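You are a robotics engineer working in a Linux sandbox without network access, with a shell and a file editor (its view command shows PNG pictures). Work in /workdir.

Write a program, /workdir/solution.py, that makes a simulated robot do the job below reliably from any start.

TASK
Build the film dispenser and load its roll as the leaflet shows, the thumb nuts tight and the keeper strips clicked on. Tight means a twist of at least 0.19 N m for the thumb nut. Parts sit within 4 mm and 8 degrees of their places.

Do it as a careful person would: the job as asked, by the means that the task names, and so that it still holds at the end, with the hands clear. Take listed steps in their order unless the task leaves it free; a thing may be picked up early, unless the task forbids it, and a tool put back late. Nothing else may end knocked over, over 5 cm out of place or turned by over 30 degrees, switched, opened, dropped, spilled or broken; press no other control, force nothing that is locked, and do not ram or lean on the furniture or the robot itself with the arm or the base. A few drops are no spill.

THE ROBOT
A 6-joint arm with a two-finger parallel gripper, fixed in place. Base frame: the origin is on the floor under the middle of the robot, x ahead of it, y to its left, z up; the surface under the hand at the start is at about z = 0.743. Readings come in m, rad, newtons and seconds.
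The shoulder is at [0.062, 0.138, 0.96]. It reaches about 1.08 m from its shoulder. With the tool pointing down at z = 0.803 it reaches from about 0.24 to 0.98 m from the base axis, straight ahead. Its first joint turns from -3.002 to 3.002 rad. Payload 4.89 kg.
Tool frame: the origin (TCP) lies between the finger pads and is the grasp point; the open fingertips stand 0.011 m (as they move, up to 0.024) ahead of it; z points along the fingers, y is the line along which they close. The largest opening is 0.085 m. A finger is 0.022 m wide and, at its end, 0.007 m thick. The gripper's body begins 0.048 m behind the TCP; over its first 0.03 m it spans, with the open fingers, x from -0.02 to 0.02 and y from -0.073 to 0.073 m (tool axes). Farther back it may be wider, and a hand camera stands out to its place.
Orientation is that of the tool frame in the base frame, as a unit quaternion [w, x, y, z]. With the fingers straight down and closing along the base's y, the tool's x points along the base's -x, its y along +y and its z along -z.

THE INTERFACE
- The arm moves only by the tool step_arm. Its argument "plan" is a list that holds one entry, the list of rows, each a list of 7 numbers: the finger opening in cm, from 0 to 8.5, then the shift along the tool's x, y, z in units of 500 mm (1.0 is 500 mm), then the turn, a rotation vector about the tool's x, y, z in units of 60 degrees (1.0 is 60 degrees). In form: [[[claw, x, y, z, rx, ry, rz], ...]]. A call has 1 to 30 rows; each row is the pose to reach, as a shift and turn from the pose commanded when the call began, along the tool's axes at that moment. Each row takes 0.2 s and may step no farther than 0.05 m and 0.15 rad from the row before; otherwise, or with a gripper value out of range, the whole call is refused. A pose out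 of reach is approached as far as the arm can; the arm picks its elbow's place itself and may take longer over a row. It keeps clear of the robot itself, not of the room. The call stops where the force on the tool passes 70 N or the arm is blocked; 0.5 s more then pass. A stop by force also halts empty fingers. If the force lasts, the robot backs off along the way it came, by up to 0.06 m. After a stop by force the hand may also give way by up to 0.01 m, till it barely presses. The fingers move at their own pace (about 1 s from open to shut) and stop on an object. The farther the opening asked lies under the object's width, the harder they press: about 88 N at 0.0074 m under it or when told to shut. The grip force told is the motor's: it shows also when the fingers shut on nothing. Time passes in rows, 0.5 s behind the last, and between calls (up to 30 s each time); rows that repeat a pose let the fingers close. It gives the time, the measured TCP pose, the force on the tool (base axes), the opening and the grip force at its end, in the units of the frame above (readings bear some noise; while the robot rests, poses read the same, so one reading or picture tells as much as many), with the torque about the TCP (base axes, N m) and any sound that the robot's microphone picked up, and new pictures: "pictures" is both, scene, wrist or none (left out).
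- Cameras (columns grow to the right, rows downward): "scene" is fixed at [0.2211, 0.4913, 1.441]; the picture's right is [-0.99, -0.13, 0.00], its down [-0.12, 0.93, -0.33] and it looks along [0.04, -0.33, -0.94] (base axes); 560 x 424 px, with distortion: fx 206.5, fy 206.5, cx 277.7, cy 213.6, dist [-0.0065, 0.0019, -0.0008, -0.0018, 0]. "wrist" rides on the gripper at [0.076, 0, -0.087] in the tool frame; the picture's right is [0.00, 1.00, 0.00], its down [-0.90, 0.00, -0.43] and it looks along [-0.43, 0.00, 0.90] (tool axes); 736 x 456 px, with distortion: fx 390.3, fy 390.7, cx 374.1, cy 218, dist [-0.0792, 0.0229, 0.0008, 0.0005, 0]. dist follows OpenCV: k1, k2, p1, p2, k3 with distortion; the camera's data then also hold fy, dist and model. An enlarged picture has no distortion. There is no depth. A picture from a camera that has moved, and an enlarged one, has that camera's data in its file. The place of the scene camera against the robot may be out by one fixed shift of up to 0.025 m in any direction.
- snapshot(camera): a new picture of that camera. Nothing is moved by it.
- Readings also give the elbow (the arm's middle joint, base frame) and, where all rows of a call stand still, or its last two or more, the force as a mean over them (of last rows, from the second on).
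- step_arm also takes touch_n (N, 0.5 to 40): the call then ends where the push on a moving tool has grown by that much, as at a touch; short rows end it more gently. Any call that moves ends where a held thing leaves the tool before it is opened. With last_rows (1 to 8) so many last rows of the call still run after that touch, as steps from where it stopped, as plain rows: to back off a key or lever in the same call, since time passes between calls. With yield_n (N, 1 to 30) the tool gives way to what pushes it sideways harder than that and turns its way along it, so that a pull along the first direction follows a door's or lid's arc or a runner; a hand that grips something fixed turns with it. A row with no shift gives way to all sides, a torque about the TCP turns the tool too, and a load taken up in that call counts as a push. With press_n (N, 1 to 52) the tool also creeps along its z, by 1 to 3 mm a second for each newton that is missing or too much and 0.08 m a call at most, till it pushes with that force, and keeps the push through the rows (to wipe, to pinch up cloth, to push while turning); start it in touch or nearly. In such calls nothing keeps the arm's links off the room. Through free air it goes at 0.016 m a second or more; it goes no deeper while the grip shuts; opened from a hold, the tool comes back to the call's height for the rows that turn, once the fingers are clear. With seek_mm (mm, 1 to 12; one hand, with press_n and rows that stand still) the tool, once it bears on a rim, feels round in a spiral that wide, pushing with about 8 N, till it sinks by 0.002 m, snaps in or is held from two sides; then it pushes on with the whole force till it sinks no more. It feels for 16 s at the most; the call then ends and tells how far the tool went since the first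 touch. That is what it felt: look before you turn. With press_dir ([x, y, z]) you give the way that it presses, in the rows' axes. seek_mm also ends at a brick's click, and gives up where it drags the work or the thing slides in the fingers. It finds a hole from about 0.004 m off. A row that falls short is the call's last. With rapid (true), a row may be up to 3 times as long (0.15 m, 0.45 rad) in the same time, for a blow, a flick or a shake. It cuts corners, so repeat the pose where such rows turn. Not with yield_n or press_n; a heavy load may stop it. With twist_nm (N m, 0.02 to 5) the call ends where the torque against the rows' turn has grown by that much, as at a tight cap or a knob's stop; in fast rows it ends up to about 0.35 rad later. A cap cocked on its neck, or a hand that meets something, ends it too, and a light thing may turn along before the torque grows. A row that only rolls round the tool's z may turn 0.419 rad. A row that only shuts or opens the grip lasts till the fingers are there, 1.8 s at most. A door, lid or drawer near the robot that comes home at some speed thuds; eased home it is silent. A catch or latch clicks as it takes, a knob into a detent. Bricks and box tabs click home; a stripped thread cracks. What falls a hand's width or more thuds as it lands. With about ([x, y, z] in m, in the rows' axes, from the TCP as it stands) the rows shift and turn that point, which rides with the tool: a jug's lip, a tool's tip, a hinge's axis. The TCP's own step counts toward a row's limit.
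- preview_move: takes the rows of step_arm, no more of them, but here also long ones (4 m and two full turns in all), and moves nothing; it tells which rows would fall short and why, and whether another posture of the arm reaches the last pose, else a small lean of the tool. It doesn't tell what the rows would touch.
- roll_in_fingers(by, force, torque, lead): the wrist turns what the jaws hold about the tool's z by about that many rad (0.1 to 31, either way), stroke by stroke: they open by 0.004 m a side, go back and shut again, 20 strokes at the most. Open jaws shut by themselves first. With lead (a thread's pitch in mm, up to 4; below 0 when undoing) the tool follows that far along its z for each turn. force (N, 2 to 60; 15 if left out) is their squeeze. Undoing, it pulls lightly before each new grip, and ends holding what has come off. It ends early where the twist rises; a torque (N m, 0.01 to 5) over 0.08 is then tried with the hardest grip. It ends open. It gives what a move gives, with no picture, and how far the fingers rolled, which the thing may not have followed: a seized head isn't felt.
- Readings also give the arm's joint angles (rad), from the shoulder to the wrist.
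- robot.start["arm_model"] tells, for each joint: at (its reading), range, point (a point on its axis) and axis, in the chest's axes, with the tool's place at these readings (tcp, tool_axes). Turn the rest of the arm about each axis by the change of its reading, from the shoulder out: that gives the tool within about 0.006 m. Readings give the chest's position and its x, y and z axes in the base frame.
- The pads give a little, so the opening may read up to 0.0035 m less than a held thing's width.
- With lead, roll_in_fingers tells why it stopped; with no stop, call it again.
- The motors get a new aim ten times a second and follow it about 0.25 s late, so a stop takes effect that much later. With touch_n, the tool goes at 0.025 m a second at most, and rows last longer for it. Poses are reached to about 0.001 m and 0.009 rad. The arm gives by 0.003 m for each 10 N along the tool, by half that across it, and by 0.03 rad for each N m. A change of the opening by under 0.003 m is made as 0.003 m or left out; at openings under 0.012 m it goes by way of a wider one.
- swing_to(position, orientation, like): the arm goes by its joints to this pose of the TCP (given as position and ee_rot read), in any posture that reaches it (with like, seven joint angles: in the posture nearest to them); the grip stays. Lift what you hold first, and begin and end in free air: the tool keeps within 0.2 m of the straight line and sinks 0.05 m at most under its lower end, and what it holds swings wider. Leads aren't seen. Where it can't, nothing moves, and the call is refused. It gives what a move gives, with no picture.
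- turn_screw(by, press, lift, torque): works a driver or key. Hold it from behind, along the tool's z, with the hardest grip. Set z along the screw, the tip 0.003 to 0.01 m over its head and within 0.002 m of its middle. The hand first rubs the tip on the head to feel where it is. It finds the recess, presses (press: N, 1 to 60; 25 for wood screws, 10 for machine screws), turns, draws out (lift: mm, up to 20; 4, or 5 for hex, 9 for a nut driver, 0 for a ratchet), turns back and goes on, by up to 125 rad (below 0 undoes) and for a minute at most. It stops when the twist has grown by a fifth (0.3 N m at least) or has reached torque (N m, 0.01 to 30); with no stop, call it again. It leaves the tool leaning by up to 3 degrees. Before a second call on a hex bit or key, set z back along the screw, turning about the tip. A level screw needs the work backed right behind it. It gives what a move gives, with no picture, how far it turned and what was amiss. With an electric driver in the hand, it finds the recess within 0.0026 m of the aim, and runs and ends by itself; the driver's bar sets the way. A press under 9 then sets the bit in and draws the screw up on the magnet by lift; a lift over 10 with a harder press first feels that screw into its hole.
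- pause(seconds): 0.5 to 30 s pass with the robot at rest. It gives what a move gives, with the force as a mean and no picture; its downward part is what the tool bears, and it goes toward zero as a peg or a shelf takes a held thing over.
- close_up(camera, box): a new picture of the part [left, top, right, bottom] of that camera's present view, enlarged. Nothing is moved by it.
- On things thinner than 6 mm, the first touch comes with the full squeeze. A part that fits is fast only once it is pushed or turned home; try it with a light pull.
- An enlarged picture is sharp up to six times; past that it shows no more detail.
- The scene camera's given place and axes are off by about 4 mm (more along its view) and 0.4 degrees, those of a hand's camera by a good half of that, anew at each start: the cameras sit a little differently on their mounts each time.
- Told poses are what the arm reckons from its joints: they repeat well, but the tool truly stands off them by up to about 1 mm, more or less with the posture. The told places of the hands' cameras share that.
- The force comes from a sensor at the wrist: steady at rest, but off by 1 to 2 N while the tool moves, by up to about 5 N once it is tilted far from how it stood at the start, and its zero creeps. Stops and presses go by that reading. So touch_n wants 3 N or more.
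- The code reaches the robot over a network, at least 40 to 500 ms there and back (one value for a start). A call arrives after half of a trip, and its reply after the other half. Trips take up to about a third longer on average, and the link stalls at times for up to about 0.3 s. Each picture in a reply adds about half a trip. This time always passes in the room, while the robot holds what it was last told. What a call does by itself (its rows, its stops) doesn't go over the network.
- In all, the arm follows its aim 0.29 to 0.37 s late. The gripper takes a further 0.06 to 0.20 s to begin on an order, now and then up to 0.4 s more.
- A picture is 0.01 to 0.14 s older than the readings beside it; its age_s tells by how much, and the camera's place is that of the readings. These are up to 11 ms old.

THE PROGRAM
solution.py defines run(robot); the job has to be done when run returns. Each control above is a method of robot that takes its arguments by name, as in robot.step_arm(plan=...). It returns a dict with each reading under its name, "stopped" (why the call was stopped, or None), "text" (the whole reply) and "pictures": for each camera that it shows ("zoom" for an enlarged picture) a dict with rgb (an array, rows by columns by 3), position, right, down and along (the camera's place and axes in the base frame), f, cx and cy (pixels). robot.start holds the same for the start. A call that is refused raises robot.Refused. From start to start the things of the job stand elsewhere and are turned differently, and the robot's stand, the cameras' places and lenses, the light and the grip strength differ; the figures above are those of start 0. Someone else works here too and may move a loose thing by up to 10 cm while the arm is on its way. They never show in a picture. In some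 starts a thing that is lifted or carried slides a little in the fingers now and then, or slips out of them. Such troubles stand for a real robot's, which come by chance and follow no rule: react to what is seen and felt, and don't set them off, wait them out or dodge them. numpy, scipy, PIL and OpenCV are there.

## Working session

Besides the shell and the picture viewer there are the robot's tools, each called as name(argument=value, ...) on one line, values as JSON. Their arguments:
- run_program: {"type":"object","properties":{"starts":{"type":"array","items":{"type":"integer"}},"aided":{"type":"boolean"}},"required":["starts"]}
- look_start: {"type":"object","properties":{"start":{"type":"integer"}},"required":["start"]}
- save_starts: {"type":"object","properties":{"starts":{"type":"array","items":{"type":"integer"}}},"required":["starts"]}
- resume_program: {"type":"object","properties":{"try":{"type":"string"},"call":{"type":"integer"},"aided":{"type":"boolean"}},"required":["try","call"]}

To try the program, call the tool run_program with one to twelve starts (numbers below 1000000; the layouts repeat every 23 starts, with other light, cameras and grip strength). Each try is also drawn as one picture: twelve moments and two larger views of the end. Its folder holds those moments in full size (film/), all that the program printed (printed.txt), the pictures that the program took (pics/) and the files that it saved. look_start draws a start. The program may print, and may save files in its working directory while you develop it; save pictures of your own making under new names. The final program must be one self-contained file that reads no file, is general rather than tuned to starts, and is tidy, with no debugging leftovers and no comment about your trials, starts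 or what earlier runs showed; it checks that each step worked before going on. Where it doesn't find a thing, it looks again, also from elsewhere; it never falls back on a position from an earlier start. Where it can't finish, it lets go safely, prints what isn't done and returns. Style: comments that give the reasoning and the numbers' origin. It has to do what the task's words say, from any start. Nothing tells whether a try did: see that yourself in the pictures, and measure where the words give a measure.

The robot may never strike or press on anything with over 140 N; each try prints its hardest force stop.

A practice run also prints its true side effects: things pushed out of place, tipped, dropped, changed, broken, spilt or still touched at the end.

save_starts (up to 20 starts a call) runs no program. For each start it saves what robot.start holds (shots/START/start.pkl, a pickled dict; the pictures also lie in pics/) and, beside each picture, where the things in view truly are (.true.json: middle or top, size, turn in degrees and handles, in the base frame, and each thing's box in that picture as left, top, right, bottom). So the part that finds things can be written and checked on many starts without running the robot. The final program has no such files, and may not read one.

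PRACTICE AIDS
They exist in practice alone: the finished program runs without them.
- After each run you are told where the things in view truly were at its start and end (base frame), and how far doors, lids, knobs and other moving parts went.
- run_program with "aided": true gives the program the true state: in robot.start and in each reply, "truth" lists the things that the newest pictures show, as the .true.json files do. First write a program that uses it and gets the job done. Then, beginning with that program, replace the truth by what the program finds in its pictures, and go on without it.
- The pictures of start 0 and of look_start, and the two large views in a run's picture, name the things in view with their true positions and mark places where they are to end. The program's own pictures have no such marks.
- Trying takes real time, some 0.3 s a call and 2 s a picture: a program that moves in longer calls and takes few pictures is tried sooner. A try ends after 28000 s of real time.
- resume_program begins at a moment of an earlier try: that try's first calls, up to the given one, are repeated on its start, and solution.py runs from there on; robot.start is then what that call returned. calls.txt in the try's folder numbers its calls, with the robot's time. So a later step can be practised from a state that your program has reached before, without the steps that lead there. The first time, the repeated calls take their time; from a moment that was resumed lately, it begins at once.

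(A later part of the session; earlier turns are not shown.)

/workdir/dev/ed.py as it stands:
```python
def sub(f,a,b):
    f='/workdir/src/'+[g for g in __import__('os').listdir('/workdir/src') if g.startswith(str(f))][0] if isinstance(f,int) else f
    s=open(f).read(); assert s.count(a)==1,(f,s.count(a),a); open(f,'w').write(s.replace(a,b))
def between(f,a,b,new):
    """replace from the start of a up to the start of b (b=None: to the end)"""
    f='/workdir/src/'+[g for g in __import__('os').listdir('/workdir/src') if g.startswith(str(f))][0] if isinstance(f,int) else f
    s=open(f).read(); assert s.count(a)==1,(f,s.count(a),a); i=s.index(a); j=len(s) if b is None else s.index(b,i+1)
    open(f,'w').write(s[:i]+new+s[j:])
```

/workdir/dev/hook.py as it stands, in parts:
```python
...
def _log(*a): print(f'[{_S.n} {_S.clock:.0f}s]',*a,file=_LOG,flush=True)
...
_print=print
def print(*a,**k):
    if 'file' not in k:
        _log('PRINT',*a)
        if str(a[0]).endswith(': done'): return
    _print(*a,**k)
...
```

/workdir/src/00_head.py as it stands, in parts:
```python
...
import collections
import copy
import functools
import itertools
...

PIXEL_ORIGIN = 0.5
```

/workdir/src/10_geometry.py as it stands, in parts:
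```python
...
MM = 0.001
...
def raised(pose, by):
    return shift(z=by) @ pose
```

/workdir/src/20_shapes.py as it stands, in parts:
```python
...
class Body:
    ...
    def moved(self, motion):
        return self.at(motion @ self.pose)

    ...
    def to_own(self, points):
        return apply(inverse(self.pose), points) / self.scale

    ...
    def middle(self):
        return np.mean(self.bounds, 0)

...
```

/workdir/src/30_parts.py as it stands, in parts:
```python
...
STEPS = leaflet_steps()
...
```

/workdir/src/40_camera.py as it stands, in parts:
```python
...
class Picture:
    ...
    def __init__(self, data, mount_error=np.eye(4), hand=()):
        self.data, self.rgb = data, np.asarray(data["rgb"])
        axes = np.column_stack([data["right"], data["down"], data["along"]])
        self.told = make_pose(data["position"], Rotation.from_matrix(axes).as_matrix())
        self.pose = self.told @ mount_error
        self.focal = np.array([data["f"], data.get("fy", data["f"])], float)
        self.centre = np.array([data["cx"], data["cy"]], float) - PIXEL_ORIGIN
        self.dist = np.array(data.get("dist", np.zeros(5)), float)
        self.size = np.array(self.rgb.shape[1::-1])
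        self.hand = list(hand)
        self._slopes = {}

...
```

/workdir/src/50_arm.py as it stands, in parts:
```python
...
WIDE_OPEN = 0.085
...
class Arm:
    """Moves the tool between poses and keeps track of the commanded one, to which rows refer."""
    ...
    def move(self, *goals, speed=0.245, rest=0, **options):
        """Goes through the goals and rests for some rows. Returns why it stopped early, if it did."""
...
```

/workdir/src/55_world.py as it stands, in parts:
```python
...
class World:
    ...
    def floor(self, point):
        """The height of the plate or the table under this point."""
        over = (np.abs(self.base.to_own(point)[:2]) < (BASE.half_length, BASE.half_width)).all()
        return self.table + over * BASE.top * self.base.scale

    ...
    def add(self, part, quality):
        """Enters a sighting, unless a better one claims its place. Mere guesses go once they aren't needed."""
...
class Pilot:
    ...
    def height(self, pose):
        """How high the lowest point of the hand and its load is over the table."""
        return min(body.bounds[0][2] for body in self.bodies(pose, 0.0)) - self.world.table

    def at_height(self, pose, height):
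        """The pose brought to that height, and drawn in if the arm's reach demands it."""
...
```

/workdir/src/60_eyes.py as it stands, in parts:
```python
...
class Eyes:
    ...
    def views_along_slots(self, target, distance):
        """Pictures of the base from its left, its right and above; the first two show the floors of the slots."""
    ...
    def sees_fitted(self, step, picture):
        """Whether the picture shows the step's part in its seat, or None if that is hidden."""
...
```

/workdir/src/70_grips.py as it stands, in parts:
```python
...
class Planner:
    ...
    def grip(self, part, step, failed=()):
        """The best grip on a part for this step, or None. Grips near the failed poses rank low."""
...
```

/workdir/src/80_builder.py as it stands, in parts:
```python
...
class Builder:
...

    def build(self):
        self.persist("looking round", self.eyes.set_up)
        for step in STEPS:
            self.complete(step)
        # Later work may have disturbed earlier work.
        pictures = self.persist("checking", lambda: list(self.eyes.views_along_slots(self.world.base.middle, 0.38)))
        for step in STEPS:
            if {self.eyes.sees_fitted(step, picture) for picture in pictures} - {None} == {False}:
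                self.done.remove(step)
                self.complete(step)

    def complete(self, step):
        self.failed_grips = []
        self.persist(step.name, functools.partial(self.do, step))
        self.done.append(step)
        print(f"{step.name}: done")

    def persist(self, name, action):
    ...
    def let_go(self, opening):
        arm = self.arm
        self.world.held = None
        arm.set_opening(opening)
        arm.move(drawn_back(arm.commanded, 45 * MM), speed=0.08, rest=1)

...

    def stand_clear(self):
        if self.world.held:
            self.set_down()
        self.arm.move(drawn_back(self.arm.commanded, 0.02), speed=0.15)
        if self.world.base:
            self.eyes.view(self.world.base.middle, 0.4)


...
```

```bash
cd /workdir; cat src/45_finding.py
```

```text
# --------------------------------------------------------------------------
# Finding things in a picture.
# --------------------------------------------------------------------------

class TopView:
    """A picture seen from straight above: a square of cells on the level plane through centre."""

    def __init__(self, picture, centre, radius, cell):
        self.centre, self.cell, self.middle = np.array(centre, float), cell, int(radius / cell)
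        across, along = np.meshgrid(*2 * [np.arange(-self.middle, self.middle + 1) * cell])
        self.points = self.centre + np.dstack([across, along, 0 * across])
        self.pixels = picture.project(self.points)
        self.seen = (picture.contains(self.pixels) & (np.hypot(across, along) < radius)
                     & (sample(picture.hand_mask, self.pixels) == 0))

    def of(self, image):
        return sample(image, self.pixels) * self.seen

    def patches(self, likeness, size, turns, least, most):
        """Up to most patches of this length and width that stand out in the map likeness (0 to 1).

        A patch scores its mean likeness, less that just beside it and that just beyond its ends,
        so a larger or longer area of the same colour scores low. Gives (score, pose) for each."""
        long, wide = (2 * int(round(side / self.cell / 2 - 0.5)) + 1 for side in size)
        rim = 2 * max(2, int(8 * MM / self.cell))
        found, likeness = [], likeness.astype(np.float32)
        while len(found) < most and likeness.sum() > least * long * wide:
            best = (least, None, None)
            for angle in np.arange(turns) * np.pi / turns:
                spin = cv2.getRotationMatrix2D((self.middle, self.middle), angle / DEG, 1)
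                spun = cv2.warpAffine(likeness, spin, likeness.shape)
                inside, wider, longer = (cv2.boxFilter(spun, -1, box, normalize=False)
                                         for box in ((long, wide), (long, wide + rim), (long + rim, wide)))
                score = inside / (long * wide) - (0.6 * (wider - inside) / long + 0.4 * (longer - inside) / wide) / rim
                _, top, _, at = cv2.minMaxLoc(score)
                if top > best[0]:
                    best = (top, angle, cv2.invertAffineTransform(spin) @ (*at, 1))
            score, angle, at = best
            if at is None:
                break
            found.append((score, shift(*self.centre) @ shift(*(at - self.middle) * self.cell) @ turn(z=angle)))
            outline = cv2.boxPoints((tuple(at), (long + 2, wide + 2), angle / DEG))
            cv2.fillConvexPoly(likeness, outline.round().astype(np.int32), 0)
        return found


def ramp(value, low, high):
    """0 at low, 1 at high, even between."""
    return np.clip((value - low) / (high - low), 0, 1)


def spot_base(picture, centre, scales):
    """Poses and scales at which a pale plate of the base's proportions lies in the picture."""
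    view = TopView(picture, centre, 0.48, 4 * MM)
    # The base is pale in all three colours and the table is not, whatever the colour cast.
    dullest = view.of(picture.rgb.min(2).astype(np.float32))
    dark, pale = np.percentile(dullest[view.seen], [25, 93])
    likeness = ramp(dullest, 0.7 * dark + 0.3 * pale, 0.45 * dark + 0.55 * pale + 1)
    found = [(score, Body("base", raised(pose, -BASE.top * scale), scale)) for scale in scales
             for score, pose in view.patches(likeness, 2 * scale * np.array([BASE.half_length, BASE.half_width]),
                                             45, 0.5, 1)]
    return max(found, key=lambda entry: entry[0], default=(0, None))


def calibrate(base, mount_error, fits, touched=None):
    """The base's pose and scale and the camera's mount error that explain all these fits at once.

    touched is a point of the plate's top that the fingertips have felt."""
    edges = []
    for probe in (fit.probes[0] for fit in fits):
        on_edge, offsets = probe.matches(1.5)
        pixels = probe.pixels + offsets[:, None] * probe.normals
        edges.append((probe.picture, probe.points[on_edge], pixels[on_edge], probe.normals[on_edge]))

    def changed(x):
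        return Body("base", base.pose @ nudge(x[:6]), base.scale * (1 + x[6])), mount_error @ nudge(x[7:])

    def misses(x):
        body, error = changed(x)
        # In pixels; the other terms are weighed so that their usual error counts as one pixel.
        terms = [((picture.to_pixels(apply(inverse(picture.told @ error), body.to_world(points))) - pixels)
                  * normals).sum(1) for picture, points, pixels, normals in edges]
        terms += [error[:3, 3] / (6 * MM), rotation_vector(error) / 0.008, body.pose[2, :2] / 0.002,
                  (body.place - base.place) / 0.03]
        if touched is not None:
            terms.append(np.full(100, body.to_own(touched)[2] - BASE.top))
        return np.concatenate(terms)

    return changed(least_squares(misses, np.zeros(13), x_scale=MM, loss="soft_l1", f_scale=0.5).x)


class Colours:
    """Tells the parts from the table by their tint: the logarithms of red and of blue over green.

    The base's plate is taken as white, which removes the camera's colour cast. The tints are
    then about: table (-0.35, 0.05), cheek (-0.5, 0.6), dish (-0.7, -0.5), roller (0.55, -1),
    post (0.15, -0.8), the wooden rest (0.2, -0.4), the film CREAM and the other parts GREY.
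    The limits below lie between these."""

    GREY, CREAM = np.array([(-0.03, 0.04), (-0.01, -0.07)], np.float32)

    def __init__(self, picture, base):
        view = TopView(picture, base.place, 0.25, 4 * MM)
        colours = sample(picture.rgb, view.pixels)
        gap = base.distance(view.points + BASE.top * base.scale * UP)
        self.white = np.median(colours[view.seen & (gap < 2 * MM)], 0).astype(np.float32)
        tints = self._split(colours[view.seen & (gap > 15 * MM)])[:, :2]
        strength = length(tints - self.GREY)
        self.table = np.median(tints[strength >= min(0.12, np.median(strength))], 0)

    def _split(self, rgb):
        red, green, blue = np.moveaxis(np.log(rgb / self.white + 0.03), -1, 0)
        return np.stack([red - green, blue - green, green], -1)

    def maps(self, picture):
        """For each kind of thing, how much each pixel looks like it (0 to 1)."""
        split = self._split(cv2.GaussianBlur(picture.rgb.astype(np.float32), (0, 0), 0.7))
        tint, red, blue = split[..., :2], split[..., 0], split[..., 1]
        bare = (length(tint - self.table) < 0.5 * length(self.table - self.GREY)) & (picture.hand_mask == 0)
        bare = cv2.morphologyEx(bare.astype(np.uint8), cv2.MORPH_OPEN, disc(2))
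        # Sheen and shade change the table's look, so parts are compared with the table near them.
        usual = np.array([*self.table, np.median(split[..., 2][bare >= bare.max()])], np.float32)
        weight = cv2.blur(bare.astype(np.float32), (151, 151))[..., None]
        table = (cv2.blur(split * bare[..., None], (151, 151)) + 0.01 * usual) / (weight + 0.01)
        grey, cream = (ramp(length(tint - own) / length(table[..., :2] - own), 0.7, 0.4)
                       for own in (self.GREY, self.CREAM))
        light, bluer = split[..., 2] - table[..., 2], blue - table[..., 1]
        return {"table": bare, "bar": grey, "nut": grey * ramp(light, 0.2, 0.0),
                "keeper": grey * ramp(light, 0.0, 0.25), "roll": cream * ramp(light, -0.2, 0.0),
                "cheek": ramp(bluer, 0.1, 0.25), "roller": ramp(red, 0.2, 0.35),
                "dish": ramp(bluer, -0.08, -0.18) * ramp(red, -0.1, -0.25),
                "post": ramp(blue, -0.2, -0.4) * ramp(np.abs(red - 0.1), 0.35, 0.25),
                "wood": ramp(red, 0.0, 0.1) * ramp(blue, -0.08, -0.2)}


def spot_table(pictures, colours, centre):
    """The outline of the table's top, as rows of x and y."""
    views = [TopView(picture, centre, 0.8, 8 * MM) for picture in pictures]
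    times_bare = sum(view.of(colours.maps(picture)["table"]) for view, picture in zip(views, pictures))
    bare = times_bare > 0.4 * sum(view.seen for view in views)
    outlines = cv2.findContours(cv2.morphologyEx(bare.astype(np.uint8), cv2.MORPH_CLOSE, disc(5)),
                                cv2.RETR_EXTERNAL, cv2.CHAIN_APPROX_SIMPLE)[0]
    columns, rows = max(outlines, key=cv2.contourArea)[:, 0].T
    return views[0].points[rows, columns, :2].astype(np.float32)


def spot_leaflet(pictures, colours, base, outward):
    """The leaflet on its easel, as a board to keep clear of, or None.

    Its foot is the longest straight border, facing the robot, of the large white area that no
    picture shows as table. The board is 0.32 m tall and leans back by about 35 degrees; 28 are
    assumed to be safe."""
    views = [TopView(picture, base.place + 0.15 * outward, 0.65, 4 * MM) for picture in pictures]
    paper, table = np.zeros((2, *views[0].seen.shape))
    for picture, view in zip(pictures, views):
        maps = colours.maps(picture)
        paper += view.of(maps["keeper"] * (1 - picture.silhouette([base], 3)))
        table += view.of(maps["table"])
    times_seen = sum(view.seen for view in views)
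    area = cv2.morphologyEx((paper > 0.3 * times_seen).astype(np.uint8), cv2.MORPH_CLOSE, disc(5))
    area[(table > 0.5 * times_seen) | (base.distance(views[0].points) < 8 * MM)] = 0
    outlines = cv2.findContours(area, cv2.RETR_EXTERNAL, cv2.CHAIN_APPROX_NONE)[0]
    area = cv2.morphologyEx(cv2.drawContours(area, outlines, -1, 1, -1), cv2.MORPH_OPEN, disc(9))
    outlines = cv2.findContours(area, cv2.RETR_EXTERNAL, cv2.CHAIN_APPROX_NONE)[0]
    if not outlines:
        return None
    columns, rows = max(outlines, key=cv2.contourArea)[:, 0].T
    border = views[0].points[rows, columns]
    lines = []
    for angle in bearing(outward) + np.arange(-45, 46) * DEG:
        depth = border @ level(angle)
        near = np.abs(depth - np.arange(depth.min(), depth.min() + 0.06, 2 * MM)[:, None]) < 4 * MM
        on_line = near[near.sum(1).argmax()]
        lines.append((on_line.sum(), angle, depth[on_line].mean()))
    _, angle, depth = max(lines)
    foot = shift(*depth * level(angle)[:2], base.place[2]) @ turn(z=angle - np.pi / 2)
    along, back, _ = apply(inverse(foot), border).T / MM
    shape = Shape()
    shape.box((along[np.abs(back) < 15].min() - 10, 0, 0), (along[np.abs(back) < 15].max() + 10, 150, 330))
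    return Body("leaflet", foot @ turn(x=-28 * DEG), MM, shape)


def loose_maps(picture, colours, world):
    """The colour maps without the things that are known to stand fixed.

    On the plate, grey parts don't show by their tint. There, whatever has edges that the base and
    its fitted parts don't account for is taken for one."""
    maps, fitted, base = colours.maps(picture), world.on_base(), world.base
    plate, covered = picture.silhouette([base], 2), picture.silhouette(fitted, 2)
    pixel = base.distance(picture.eye) / picture.focal[0]
    known = np.zeros_like(plate)
    for skin in skins_of(base.shape)[1:]:
        cv2.fillConvexPoly(known, cv2.convexHull(picture.project(base.to_world(skin)).round().astype(np.int32)), 1)
    plain = cv2.erode(plate, disc(2 + 4 * MM / pixel)) > cv2.dilate(known | covered | picture.hand_mask, disc(2 * MM / pixel))
    across, down, grain = picture.slopes(1)
    edges = (np.hypot(across.mean(2), down.mean(2)) > 0.008 + 1.5 * grain) & plain
    tabletop = np.zeros_like(plate)
    bare = cv2.findNonZero(cv2.morphologyEx(maps["table"], cv2.MORPH_OPEN, disc(7)) | plate)
    if bare is not None:
        tabletop = cv2.dilate(cv2.fillConvexPoly(tabletop, cv2.convexHull(bare), 1), disc(2))
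    tabletop &= 1 - picture.silhouette([world.leaflet], 2)
    for kind in LIES:
        alike = GREY_KINDS if kind in GREY_KINDS else (kind,)
        if kind in GREY_KINDS:
            wide = np.ptp(lying(kind, turn(), base.scale).skin[:, 1])
            stray = cv2.morphologyEx(edges.astype(np.uint8), cv2.MORPH_CLOSE, disc(0.6 * wide / pixel))
            maps[kind] = maps[kind] * np.where(plate > picture.silhouette(fitted), stray, 1)
        maps[kind] = (maps[kind] * (tabletop > picture.silhouette([part for part in fitted if part.kind in alike], 3))
                      ).astype(np.float32)
    return maps


def fit_lying(kind, lie, place, scale, pictures, others=(), loosely=False):
    """The best fit of a part that lies that way at about this level pose, either way round.

    loosely lets it lean as well, as on an edge or another part."""
    body = lying(kind, lie, scale)
    long, wide, _ = body.bounds[1] - body.bounds[0]
    if kind in ROUND:
        turns, spin = (1, 0) if abs(lie[2, 2]) > 0.9 else (8, 0.25)
    else:
        turns, spin = 1 if kind in RODS else 2, 0.25 * wide / long + 0.03
    spread = np.array([3 * MM + 0.1 * wide, 3 * MM + 0.1 * wide, MM, 0, 0, spin])
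    if kind in RODS:
        # A rod may lie on the table, on its rest 10 mm higher, or with one end on each.
        place, spread = raised(place, 5 * MM), spread + (0.2 * wide, 0, 3 * MM, 0, 0.03, 0)
    if loosely:
        spread += (0, 0, 4 * MM, 0.15 * (kind not in RODS), 0.12, 0)
    return max((Fit(body.moved(place @ turn(z=angle)), pictures, spread, others, place)
                for angle in np.arange(turns) * 2 * np.pi / turns), key=merit)


def merit(fit):
    """Ranks fits of a part in different lies, by the edges found less those missed.

    The count matters because one lie may have all the edges of another and some more."""
    return np.sqrt(fit.count) * (fit.support - 0.5) * (1.1 if upright(fit.body) else 1)


def with_maps(pictures, maps, kind):
    """What to fit a loose part to.

    A shiny rod's flank may be as dark as the table, while its gloss and its shadow have strong edges.
    So its colour map is used too: as a fourth colour, and by itself."""
    if kind not in RODS:
        return pictures
    layers = [100 * 4 ** m[kind] for m in maps]
    return [view for picture, layer in zip(pictures, layers)
            for view in (picture.showing(picture.rgb, layer), picture.showing(layer, layer))]


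def fit_ends(rod, pictures, others=()):
    """A rod's flanks fit wherever it lies along them, so its ends are sought apart, up to 30 mm either way."""
    ends = [Body(rod.kind, rod.pose @ shift(x=along), rod.scale, ROD_ENDS[rod.kind]) for along in np.arange(-7, 8) * 4 * MM]
    return max((Fit(end, pictures, (1.5 * MM, 0, 0, 0, 0, 0), others) for end in ends),
               key=lambda fit: np.sqrt(fit.count) * (fit.support + fit.presence - 0.5))


def fit_closely(guess, pictures, maps, world):
    """A part's pose from two close views. It is taken to lie flat unless another pose fits clearly better."""
    def worth(fit):
        sunk = fit.body.bounds[0][2] < world.table - 4 * MM
        return fit.support + min(cover(*view, fit.body) for view in zip(pictures, maps)) - sunk

    kind, scale, others = guess.kind, guess.scale, world.fixed()
    views = with_maps(pictures, maps, kind)
    spin = 0.03 * (kind not in ROUND or abs(guess.pose[2, 2]) < 0.9)
    free = Fit(guess, views, (4 * MM, 3 * MM, 5 * MM, 0.06 * (kind not in RODS), 0.06, spin), others, guess.level_frame)
    if free.presence < 0.7 or worth(free) < 1.25:
        fits = [fit_lying(kind, lie, place, scale, views, others, True) for lie in LIES[kind]
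                for place in places_aloft(lying(kind, lie, scale), guess.middle, pictures, maps, world)]
        free = max([free, *fits], key=worth)
    if kind in RODS:
        free = Fit(guess.at(fit_ends(free.body, views, others).body.pose), views, (MM, MM, MM, 0, 0.01, 0.01), others)
    place = raised(free.body.level_frame, world.floor(free.body.middle) - free.body.middle[2])
    if kind in RODS:
        flat = Fit(lying(kind, turn(), scale).moved(place), views, (1.5 * MM, 3 * MM, 0.5 * MM, 0, 0, spin), others)
        # Whatever a rod might rest on would lift it by more than this.
        margin = 0.04 if free.body.bounds[1][2] > flat.body.bounds[1][2] + 5.5 * MM else 0.25
    else:
        flat, margin = max((fit_lying(kind, lie, place, scale, views, others) for lie in LIES[kind]), key=merit), 0.1
    return free if worth(free) > worth(flat) + margin else flat


def footprints(view, likeness, body, least, most):
    """(score, level pose under it) of the patches in a top view that are as large as this lying body."""
    long, wide, tall = body.bounds[1] - body.bounds[0]
    turns = 1 if abs(long / wide - 1) < 0.1 else max(18, int(3 * long / wide))
    return [(score, raised(place, -tall / 2)) for score, place in view.patches(likeness, (long, wide), turns, least, most)]


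def places_aloft(body, centre, pictures, maps, world):
    """The two likeliest places of a part at unknown height: where its patches in both pictures agree."""
    found = []
    for height in world.table + body.middle[2] + np.arange(0, 0.07, 0.008):
        views = [TopView(picture, (*centre[:2], height), body.bounds[1][0] + 0.05, 2 * MM) for picture in pictures]
        likeness = np.mean([view.of(m[body.kind]) for view, m in zip(views, maps)], 0) ** 2
        found += footprints(views[0], likeness, body, 0.2, 1)
    return [place for _, place in sorted(found, key=lambda entry: -entry[0])[:2]]


def cover(picture, maps, part):
    """How much of the part's place in the picture has its colour."""
    inside = picture.silhouette([part]) > picture.hand_mask
    return maps[part.kind][inside].sum() / max(inside.sum(), 1)


def spot_wood(picture, maps, centre, radius, world):
    """Points of the rods' wooden rest, which is 13 mm high, round centre."""
    view = TopView(picture, (*centre[:2], world.table + 10 * world.base.scale), radius, 3 * MM)
    wood = maps["wood"] * (1 - picture.silhouette([*world.loose, *world.fixed()], 3))
    points = view.points[cv2.morphologyEx(view.of(wood), cv2.MORPH_OPEN, np.ones((2, 2))) > 0.5]
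    points = points[np.array([world.inside_edge(point) > 0 for point in points], bool)]
    return np.vstack([points + height * world.base.scale * UP for height in (3, -1, -5)])


def spot_parts(picture, maps, centre, radius, world):
    """(quality, part) for the loose parts round centre, a point on the table, that the picture shows whole.

    A patch of the right colour and size gives a guess. If the part's edges don't bear it out, it
    remains as a poor one, for a closer look."""
    scale = world.base.scale
    for kind, count in world.missing().items():
        model = lying(kind, turn(), scale)
        long, wide, tall = model.bounds[1] - model.bounds[0]
        view = TopView(picture, centre + tall / 2 * UP, radius, max(2 * MM, wide / 14))
        for score, place in footprints(view, view.of(maps[kind]), model, 0.35, count + 2):
            ends = apply(place, [(side * (long / 2 + 6 * MM), 0, tall / 2) for side in (-1, 0, 1)])
            if not picture.shows(ends).all() or (length(ends - view.centre) > radius).any():
                continue
            floor = world.floor(place[:3, 3])
            place[:3, 3] = picture.on_level(picture.project(ends[1]), floor + tall / 2) - tall / 2 * UP
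            best = (SURE * score, model.moved(place))
            for lie in LIES[kind]:
                fit = fit_lying(kind, lie, place, scale, with_maps([picture], [maps], kind))
                if fit.presence > 0.65 and fit.share_seen > 0.8 and cover(picture, maps, fit.body) > 0.55:
                    sureness = fit.presence if kind in RODS else fit.support * (1 if upright(fit.body) else 0.7)
                    best = max(best, (score * sureness, fit.body), key=lambda entry: entry[0])
                    if fit.support > 0.75:
                        break
            yield best


def same_place(body, other):
    """Whether two sightings cover much the same piece of the table."""
    if length(body.middle - other.middle) > 0.12:
        return False
    other = other.at(raised(other.pose, body.middle[2] - other.middle[2]))
    return max((a.distance(b.skin) < 4 * MM).mean() for a, b in ((body, other), (other, body))) > 0.4
```

```bash
cd /workdir; cat > /tmp/e.py <<'E'
exec(open('/workdir/dev/ed.py').read())
between(80,'    def build(self):','    def complete(','''    def build(self):
        self.persist("looking round", self.eyes.set_up)
        # Later work may disturb earlier work, so it is checked before the keepers lock it in, and at the end.
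        locking = [step.kind for step in STEPS].index("keeper")
        for stage in (STEPS[:locking], STEPS[locking:]):
            for step in stage:
                self.complete(step)
            pictures = self.persist("checking", lambda: list(self.eyes.views_along_slots(self.world.base.middle, 0.38)))
            for step in stage:
                if {self.eyes.sees_fitted(step, picture) for picture in pictures} - {None} == {False}:
                    self.done.remove(step)
                    self.complete(step)

''')
between(80,'    def stand_clear(self):',None,'''    def leave_held(self):
        """Leaves the held part on whatever is under it, for want of a better spot."""
        self.arm.move(raised(self.arm.commanded, -self.pilot.height(self.arm.commanded)), touch_n=5)
        self.let_go(self.arm.width + 12 * MM)

    def stand_clear(self):
        """Empties the hand and takes it up, well over the dispenser's 0.1 m."""
        arm, pilot = self.arm, self.pilot
        for empty_hand in (self.set_down, self.leave_held):
            if self.world.held:
                with contextlib.suppress(Setback, self.robot.Refused):
                    empty_hand()
        arm.move(pilot.at_height(arm.commanded, max(pilot.height(arm.commanded), 0.16)), speed=0.12)


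def run(robot):
    builder = Builder(robot)
    try:
        builder.build()
    except Setback as setback:
        print(setback)
    finally:
        left = [step.name for step in STEPS if step not in builder.done]
        print("Not done: " + ", ".join(left) if left else "The dispenser is built and loaded.")
        builder.stand_clear()
''')
sub(0,'import copy\n','import contextlib\nimport copy\n')
sub(0,'\nPIXEL_ORIGIN = 0.5\n','')
sub(40,'''        self.centre = np.array([data["cx"], data["cy"]], float) - PIXEL_ORIGIN
''','''        # The camera's data count from the picture's corner, OpenCV from the first pixel's middle.
        self.centre = np.array([data["cx"], data["cy"]], float) - 0.5
''')
E
python3 /tmp/e.py; cat > dev/drop.py <<'E'

# ---- dev: injected drops ----
_D=SimpleNamespace(plan=None,seen=set(),rng=None,b=None)
_P_DROP=0.4
_pick=Builder.pick
def _pick2(s,part,step):
    if _D.rng is None: _D.rng=np.random.default_rng(int(np.asarray(s.robot.start['pictures']['wrist']['rgb']).sum()))
    _D.plan=None; _D.b=s; g=_pick(s,part,step)
    if step.name not in _D.seen and _D.rng.random()<_P_DROP*(0.5 if step.kind=='nut' else 1):
        _D.plan=['base',_D.rng.integers(0,12)] if _D.rng.random()<0.6 else ['any',_D.rng.integers(0,25)]
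    _D.seen.add(step.name); return g
Builder.pick=_pick2
_rows=Arm.rows
def _rows2(s,poses,openings=None,**o):
    w=_D.b and _D.b.world
    if _D.plan and w.held and not o and not openings:
        for k,p in enumerate(poses):
            if _D.plan[0]=='any' or w.floor(w.held.moved(p).middle)>w.table: _D.plan[1]-=1
            if _D.plan[1]<0 and k<27:
                shut=s.opening; b=w.held.moved(p); _D.plan=None
                poses=(poses+poses[-1:]*3)[:k+3]
                _rows(s,poses,[shut]*k+[min(_D.b.grip.width+4*MM,WIDE_OPEN)]*3)
                _rows(s,[s.commanded]*3)
                r=_rows(s,[s.commanded]*2,[shut]*2); r['stopped']='the held thing left the tool'
                _print(f'*DROP {b.kind} at',np.round(w.base.to_own(b.middle))); _log('INJECT',b.kind,np.round(w.base.to_own(b.middle)))
                return r
    return _rows(s,poses,openings,**o)
Arm.rows=_rows2
Builder.ATTEMPTS=6
E
cat dev/mk.sh; sh dev/mk.sh dev/drop.py; python3 -c "import solution"
```

```text
cd /workdir; cat src/*.py dev/hook.py $1 > solution.py; python3 -m py_compile solution.py
```

run_program(starts=[0,1,2,3,4,7,8,10,11,13,14,17], aided=true)

```text
start 0: the simulator could not run this start; take another

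start 1: the simulator could not run this start; take another

start 2: the simulator could not run this start; take another

start 3: the simulator could not run this start; take another

start 4: the simulator could not run this start; take another

start 7: the program ran to its end; ended at 2289 s after 1094 calls; force stops 1, the hardest at 70 N; side effects: none; picture: runs/031_start7/film.png
truly, at the start (base frame, m): dispenser base middle [0.72, 0.344, 0.758], turned -51.0 degrees; side cheek middle [0.563, 0.563, 0.765], turned -171.0 degrees; side cheek middle [0.461, 0.658, 0.765], turned -63.0 degrees; cradle roller middle [0.938, 0.067, 0.764], turned -34.0 degrees; guide bar middle [0.796, -0.037, 0.749], turned 120.0 degrees; cradle roller middle [0.968, 0.113, 0.764], turned -34.0 degrees; guide bar middle [0.909, 0.024, 0.759], turned -34.0 degrees; narrow film roll middle [1.062, 0.234, 0.767], turned 41.0 degrees; dish post middle [0.631, 0.678, 0.761], turned 146.0 degrees; cup dish middle [0.443, 0.41, 0.755], turned -103.0 degrees; thumb nut middle [0.516, 0.364, 0.752], turned 99.0 degrees; thumb nut middle [0.331, 0.514, 0.752], turned 172.0 degrees; thumb nut middle [0.542, 0.443, 0.752], turned -163.0 degrees; thumb nut middle [0.393, 0.569, 0.752], turned 129.0 degrees; keeper strip middle [0.565, 0.26, 0.749], turned 13.0 degrees; keeper strip middle [0.685, 0.118, 0.749], turned 19.0 degrees
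truly, at the end (base frame, m): 
*DROP cheek at [-113.   37.   55.]
left cheek: the cheek slipped out of the fingers
*DROP roller at [22. 53. 88.]
rear roller: the roller slipped out of the fingers
*DROP keeper at [-86.  37.  78.]
left keeper: the keeper slipped out of the fingers
right keeper: the keeper has been moved
right keeper: it didn't go into its place
right keeper: it didn't go into its place
right keeper: it didn't go into its place
right keeper: it didn't go into its place
right keeper: it didn't go into its place
right keeper: giving up
Not done: right keeper, film roll, post, dish
calls 1094 clock 2289.0 wall 2732 cpu 237

start 8: the simulator could not run this start; take another

start 10: the simulator could not run this start; take another

start 11: the program ran to its end; ended at 1843 s after 890 calls; force stops 0; side effects: none; picture: runs/031_start11/film.png
truly, at the start (base frame, m): dispenser base middle [0.698, 0.249, 0.752], turned -39.0 degrees; side cheek middle [0.636, 0.495, 0.759], turned -49.0 degrees; side cheek middle [0.399, 0.666, 0.759], turned 110.0 degrees; cradle roller middle [0.855, -0.001, 0.758], turned -56.0 degrees; guide bar middle [0.775, -0.056, 0.753], turned -56.0 degrees; cradle roller middle [0.901, 0.03, 0.758], turned -56.0 degrees; guide bar middle [0.813, -0.03, 0.753], turned -56.0 degrees; narrow film roll middle [1.022, 0.116, 0.761], turned -114.0 degrees; dish post middle [0.533, 0.59, 0.755], turned -91.0 degrees; cup dish middle [0.34, 0.362, 0.748], turned -7.0 degrees; thumb nut middle [0.499, 0.43, 0.746], turned -103.0 degrees; thumb nut middle [0.455, 0.403, 0.746], turned 129.0 degrees; thumb nut middle [0.544, 0.383, 0.746], turned -143.0 degrees; thumb nut middle [0.312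, 0.526, 0.746], turned 110.0 degrees; keeper strip middle [0.454, 0.245, 0.743], turned 41.0 degrees; keeper strip middle [0.552, 0.12, 0.743], turned -121.0 degrees
truly, at the end (base frame, m): dispenser base middle [0.691, 0.244, 0.752], turned -41.0 degrees; side cheek middle [0.631, 0.346, 0.769], turned 139.0 degrees; side cheek middle [0.801, 0.197, 0.769], turned -41.0 degrees; cradle roller middle [0.73, 0.286, 0.772], turned -41.0 degrees; guide bar middle [0.684, 0.234, 0.778], turned -41.0 degrees; cradle roller middle [0.703, 0.256, 0.772], turned -42.0 degrees; guide bar middle [0.75, 0.309, 0.778], turned -42.0 degrees; narrow film roll middle [0.715, 0.272, 0.797], turned 139.0 degrees; dish post middle [0.646, 0.193, 0.765], turned -133.0 degrees; cup dish middle [0.646, 0.192, 0.789], turned -52.0 degrees; thumb nut middle [0.599, 0.331, 0.761], turned -125.0 degrees; thumb nut middle [0.641, 0.379, 0.761], turned 108.0 degrees; thumb nut middle [0.832, 0.212, 0.761], turned 175.0 degrees; thumb nut middle [0.789, 0.164, 0.761], turned 52.0 degrees; keeper strip middle [0.781, 0.214, 0.792], turned 139.0 degrees; keeper strip middle [0.651, 0.329, 0.792], turned -41.0 degrees
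*DROP cheek at [-333.   43.   55.]
right cheek: the cheek slipped out of the fingers
*DROP nut at [-12.  -4.  55.]
front right nut: the nut slipped out of the fingers
*DROP roller at [104. -91.  46.]
rear roller: the roller slipped out of the fingers
*DROP bar at [  0. -13.  74.]
front bar: the bar slipped out of the fingers
front bar: it can't be fitted in this grip
*DROP roll at [277.  42.  58.]
film roll: the roll slipped out of the fingers
*DROP dish at [-128.  -98.   36.]
dish: the dish slipped out of the fingers
The dispenser is built and loaded.
calls 890 clock 1842.6 wall 2227 cpu 232

start 13: the simulator could not run this start; take another

start 14: the program ran to its end; ended at 2217 s after 860 calls; force stops 0; side effects: fd keeper on the floor; fd bar on the floor; fd keeper on the floor; picture: runs/031_start14/film.png
truly, at the start (base frame, m): dispenser base middle [0.668, 0.339, 0.747], turned -40.0 degrees; side cheek middle [0.504, 0.474, 0.754], turned 142.0 degrees; side cheek middle [0.428, 0.718, 0.754], turned 20.0 degrees; cradle roller middle [0.981, 0.041, 0.751], turned 130.0 degrees; guide bar middle [0.786, 0.178, 0.738], turned 44.0 degrees; cradle roller middle [0.967, 0.162, 0.754], turned -36.0 degrees; guide bar middle [0.815, 0.008, 0.738], turned 156.0 degrees; narrow film roll middle [1.073, 0.274, 0.757], turned -152.0 degrees; dish post middle [0.303, 0.461, 0.75], turned 115.0 degrees; cup dish middle [0.396, 0.386, 0.743], turned -138.0 degrees; thumb nut middle [0.567, 0.563, 0.74], turned -88.0 degrees; thumb nut middle [0.367, 0.598, 0.74], turned 116.0 degrees; thumb nut middle [0.436, 0.568, 0.74], turned 14.0 degrees; thumb nut middle [0.313, 0.525, 0.74], turned 102.0 degrees; keeper strip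 middle [0.505, 0.25, 0.738], turned 44.0 degrees; keeper strip middle [0.639, 0.134, 0.738], turned 52.0 degrees
truly, at the end (base frame, m): dispenser base middle [0.716, 0.123, 0.746], turned 69.0 degrees; side cheek middle [0.635, 0.025, 0.762], turned -112.0 degrees; side cheek middle [0.724, 0.249, 0.765], turned 69.0 degrees; cradle roller middle [0.699, 0.129, 0.767], turned -112.0 degrees; guide bar middle [0.866, 0.121, 0.738], turned 59.0 degrees; cradle roller middle [0.66, 0.144, 0.766], turned -112.0 degrees; guide bar middle [0.599, -0.253, -0.002], turned 15.0 degrees; narrow film roll middle [1.073, 0.274, 0.757], turned -152.0 degrees; dish post middle [0.303, 0.461, 0.75], turned 115.0 degrees; cup dish middle [0.396, 0.386, 0.743], turned -138.0 degrees; thumb nut middle [0.761, 0.251, 0.757], turned 138.0 degrees; thumb nut middle [0.697, 0.276, 0.756], turned 166.0 degrees; thumb nut middle [0.598, 0.024, 0.752], turned 77.0 degrees; thumb nut middle [0.662, -0.001, 0.753], turned 177.0 degrees; keeper strip middle [0.282, 0.094, -0.002], turned 39.0 degrees; keeper strip middle [0.723, -0.092, -0.002], turned -136.0 degrees
*DROP nut at [-127.    5.   52.]
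front left nut: the nut slipped out of the fingers
*DROP nut at [ 88. -17.  76.]
front right nut: the nut slipped out of the fingers
front right nut: the base has been moved
front right nut: it doesn't seem to be in its place
*DROP roller at [10. 36. 83.]
rear roller: the roller slipped out of the fingers
rear bar: the fingers met something
rear bar: the bar is not where it seemed to be
rear bar: the fingers met something
rear bar: the bar is not where it seemed to be
rear bar: the fingers met something
rear bar: the bar is not where it seemed to be
rear bar: giving up
Not done: rear bar, front bar, left keeper, right keeper, film roll, post, dish
calls 860 clock 2216.7 wall 2925 cpu 496

start 17: the simulator could not run this start; take another
```

```bash
cd /workdir; ls runs | grep 031; ls runs/031_start0 2>/dev/null | head; grep -nE "INJECT|PRINT" runs/031_start14/log.txt | cut -c1-120; grep -nE "INJECT|PRINT" runs/031_start7/log.txt | cut -c1-120 | tail -14
```

```text
031_start0
031_start1
031_start10
031_start11
031_start13
031_start14
031_start17
031_start2
031_start3
031_start4
031_start7
031_start8
log.txt
o0005.jpg
o0032.jpg
pics
printed.txt
solution.py
34:[77 146s] PRINT left cheek: done
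49:[127 261s] PRINT right cheek: done
84:[193 426s] PRINT rear left nut: done
92:[216 466s] INJECT nut [-127.    5.   52.]
93:[216 466s] PRINT front left nut: the nut slipped out of the fingers
120:[270 632s] PRINT front left nut: done
161:[339 803s] PRINT rear right nut: done
167:[364 850s] INJECT nut [ 88. -17.  76.]
168:[364 850s] PRINT front right nut: the nut slipped out of the fingers
237:[523 1214s] PRINT front right nut: the base has been moved
270:[611 1483s] PRINT front right nut: it doesn't seem to be in its place
319:[717 1760s] PRINT front right nut: done
329:[735 1798s] INJECT roller [10. 36. 83.]
330:[735 1798s] PRINT rear roller: the roller slipped out of the fingers
349:[767 1866s] PRINT rear roller: done
368:[796 1923s] PRINT front roller: done
377:[810 1956s] PRINT rear bar: the fingers met something
383:[815 1993s] PRINT rear bar: the bar is not where it seemed to be
392:[829 2055s] PRINT rear bar: the fingers met something
398:[834 2092s] PRINT rear bar: the bar is not where it seemed to be
407:[854 2174s] PRINT rear bar: the fingers met something
413:[859 2211s] PRINT rear bar: the bar is not where it seemed to be
414:[859 2211s] PRINT rear bar: giving up
415:[859 2211s] PRINT Not done: rear bar, front bar, left keeper, right keeper, film roll, post, dish
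253:[530 1201s] PRINT front roller: done
272:[557 1259s] PRINT rear bar: done
290:[623 1396s] PRINT front bar: done
366:[647 1451s] INJECT keeper [-86.  37.  78.]
367:[647 1451s] PRINT left keeper: the keeper slipped out of the fingers
392:[701 1558s] PRINT left keeper: done
418:[784 1727s] PRINT right keeper: the keeper has been moved
458:[842 1832s] PRINT right keeper: it didn't go into its place
503:[918 1972s] PRINT right keeper: it didn't go into its place
541:[978 2077s] PRINT right keeper: it didn't go into its place
579:[1034 2179s] PRINT right keeper: it didn't go into its place
632:[1088 2275s] PRINT right keeper: it didn't go into its place
633:[1088 2275s] PRINT right keeper: giving up
634:[1088 2275s] PRINT Not done: right keeper, film roll, post, dish
```

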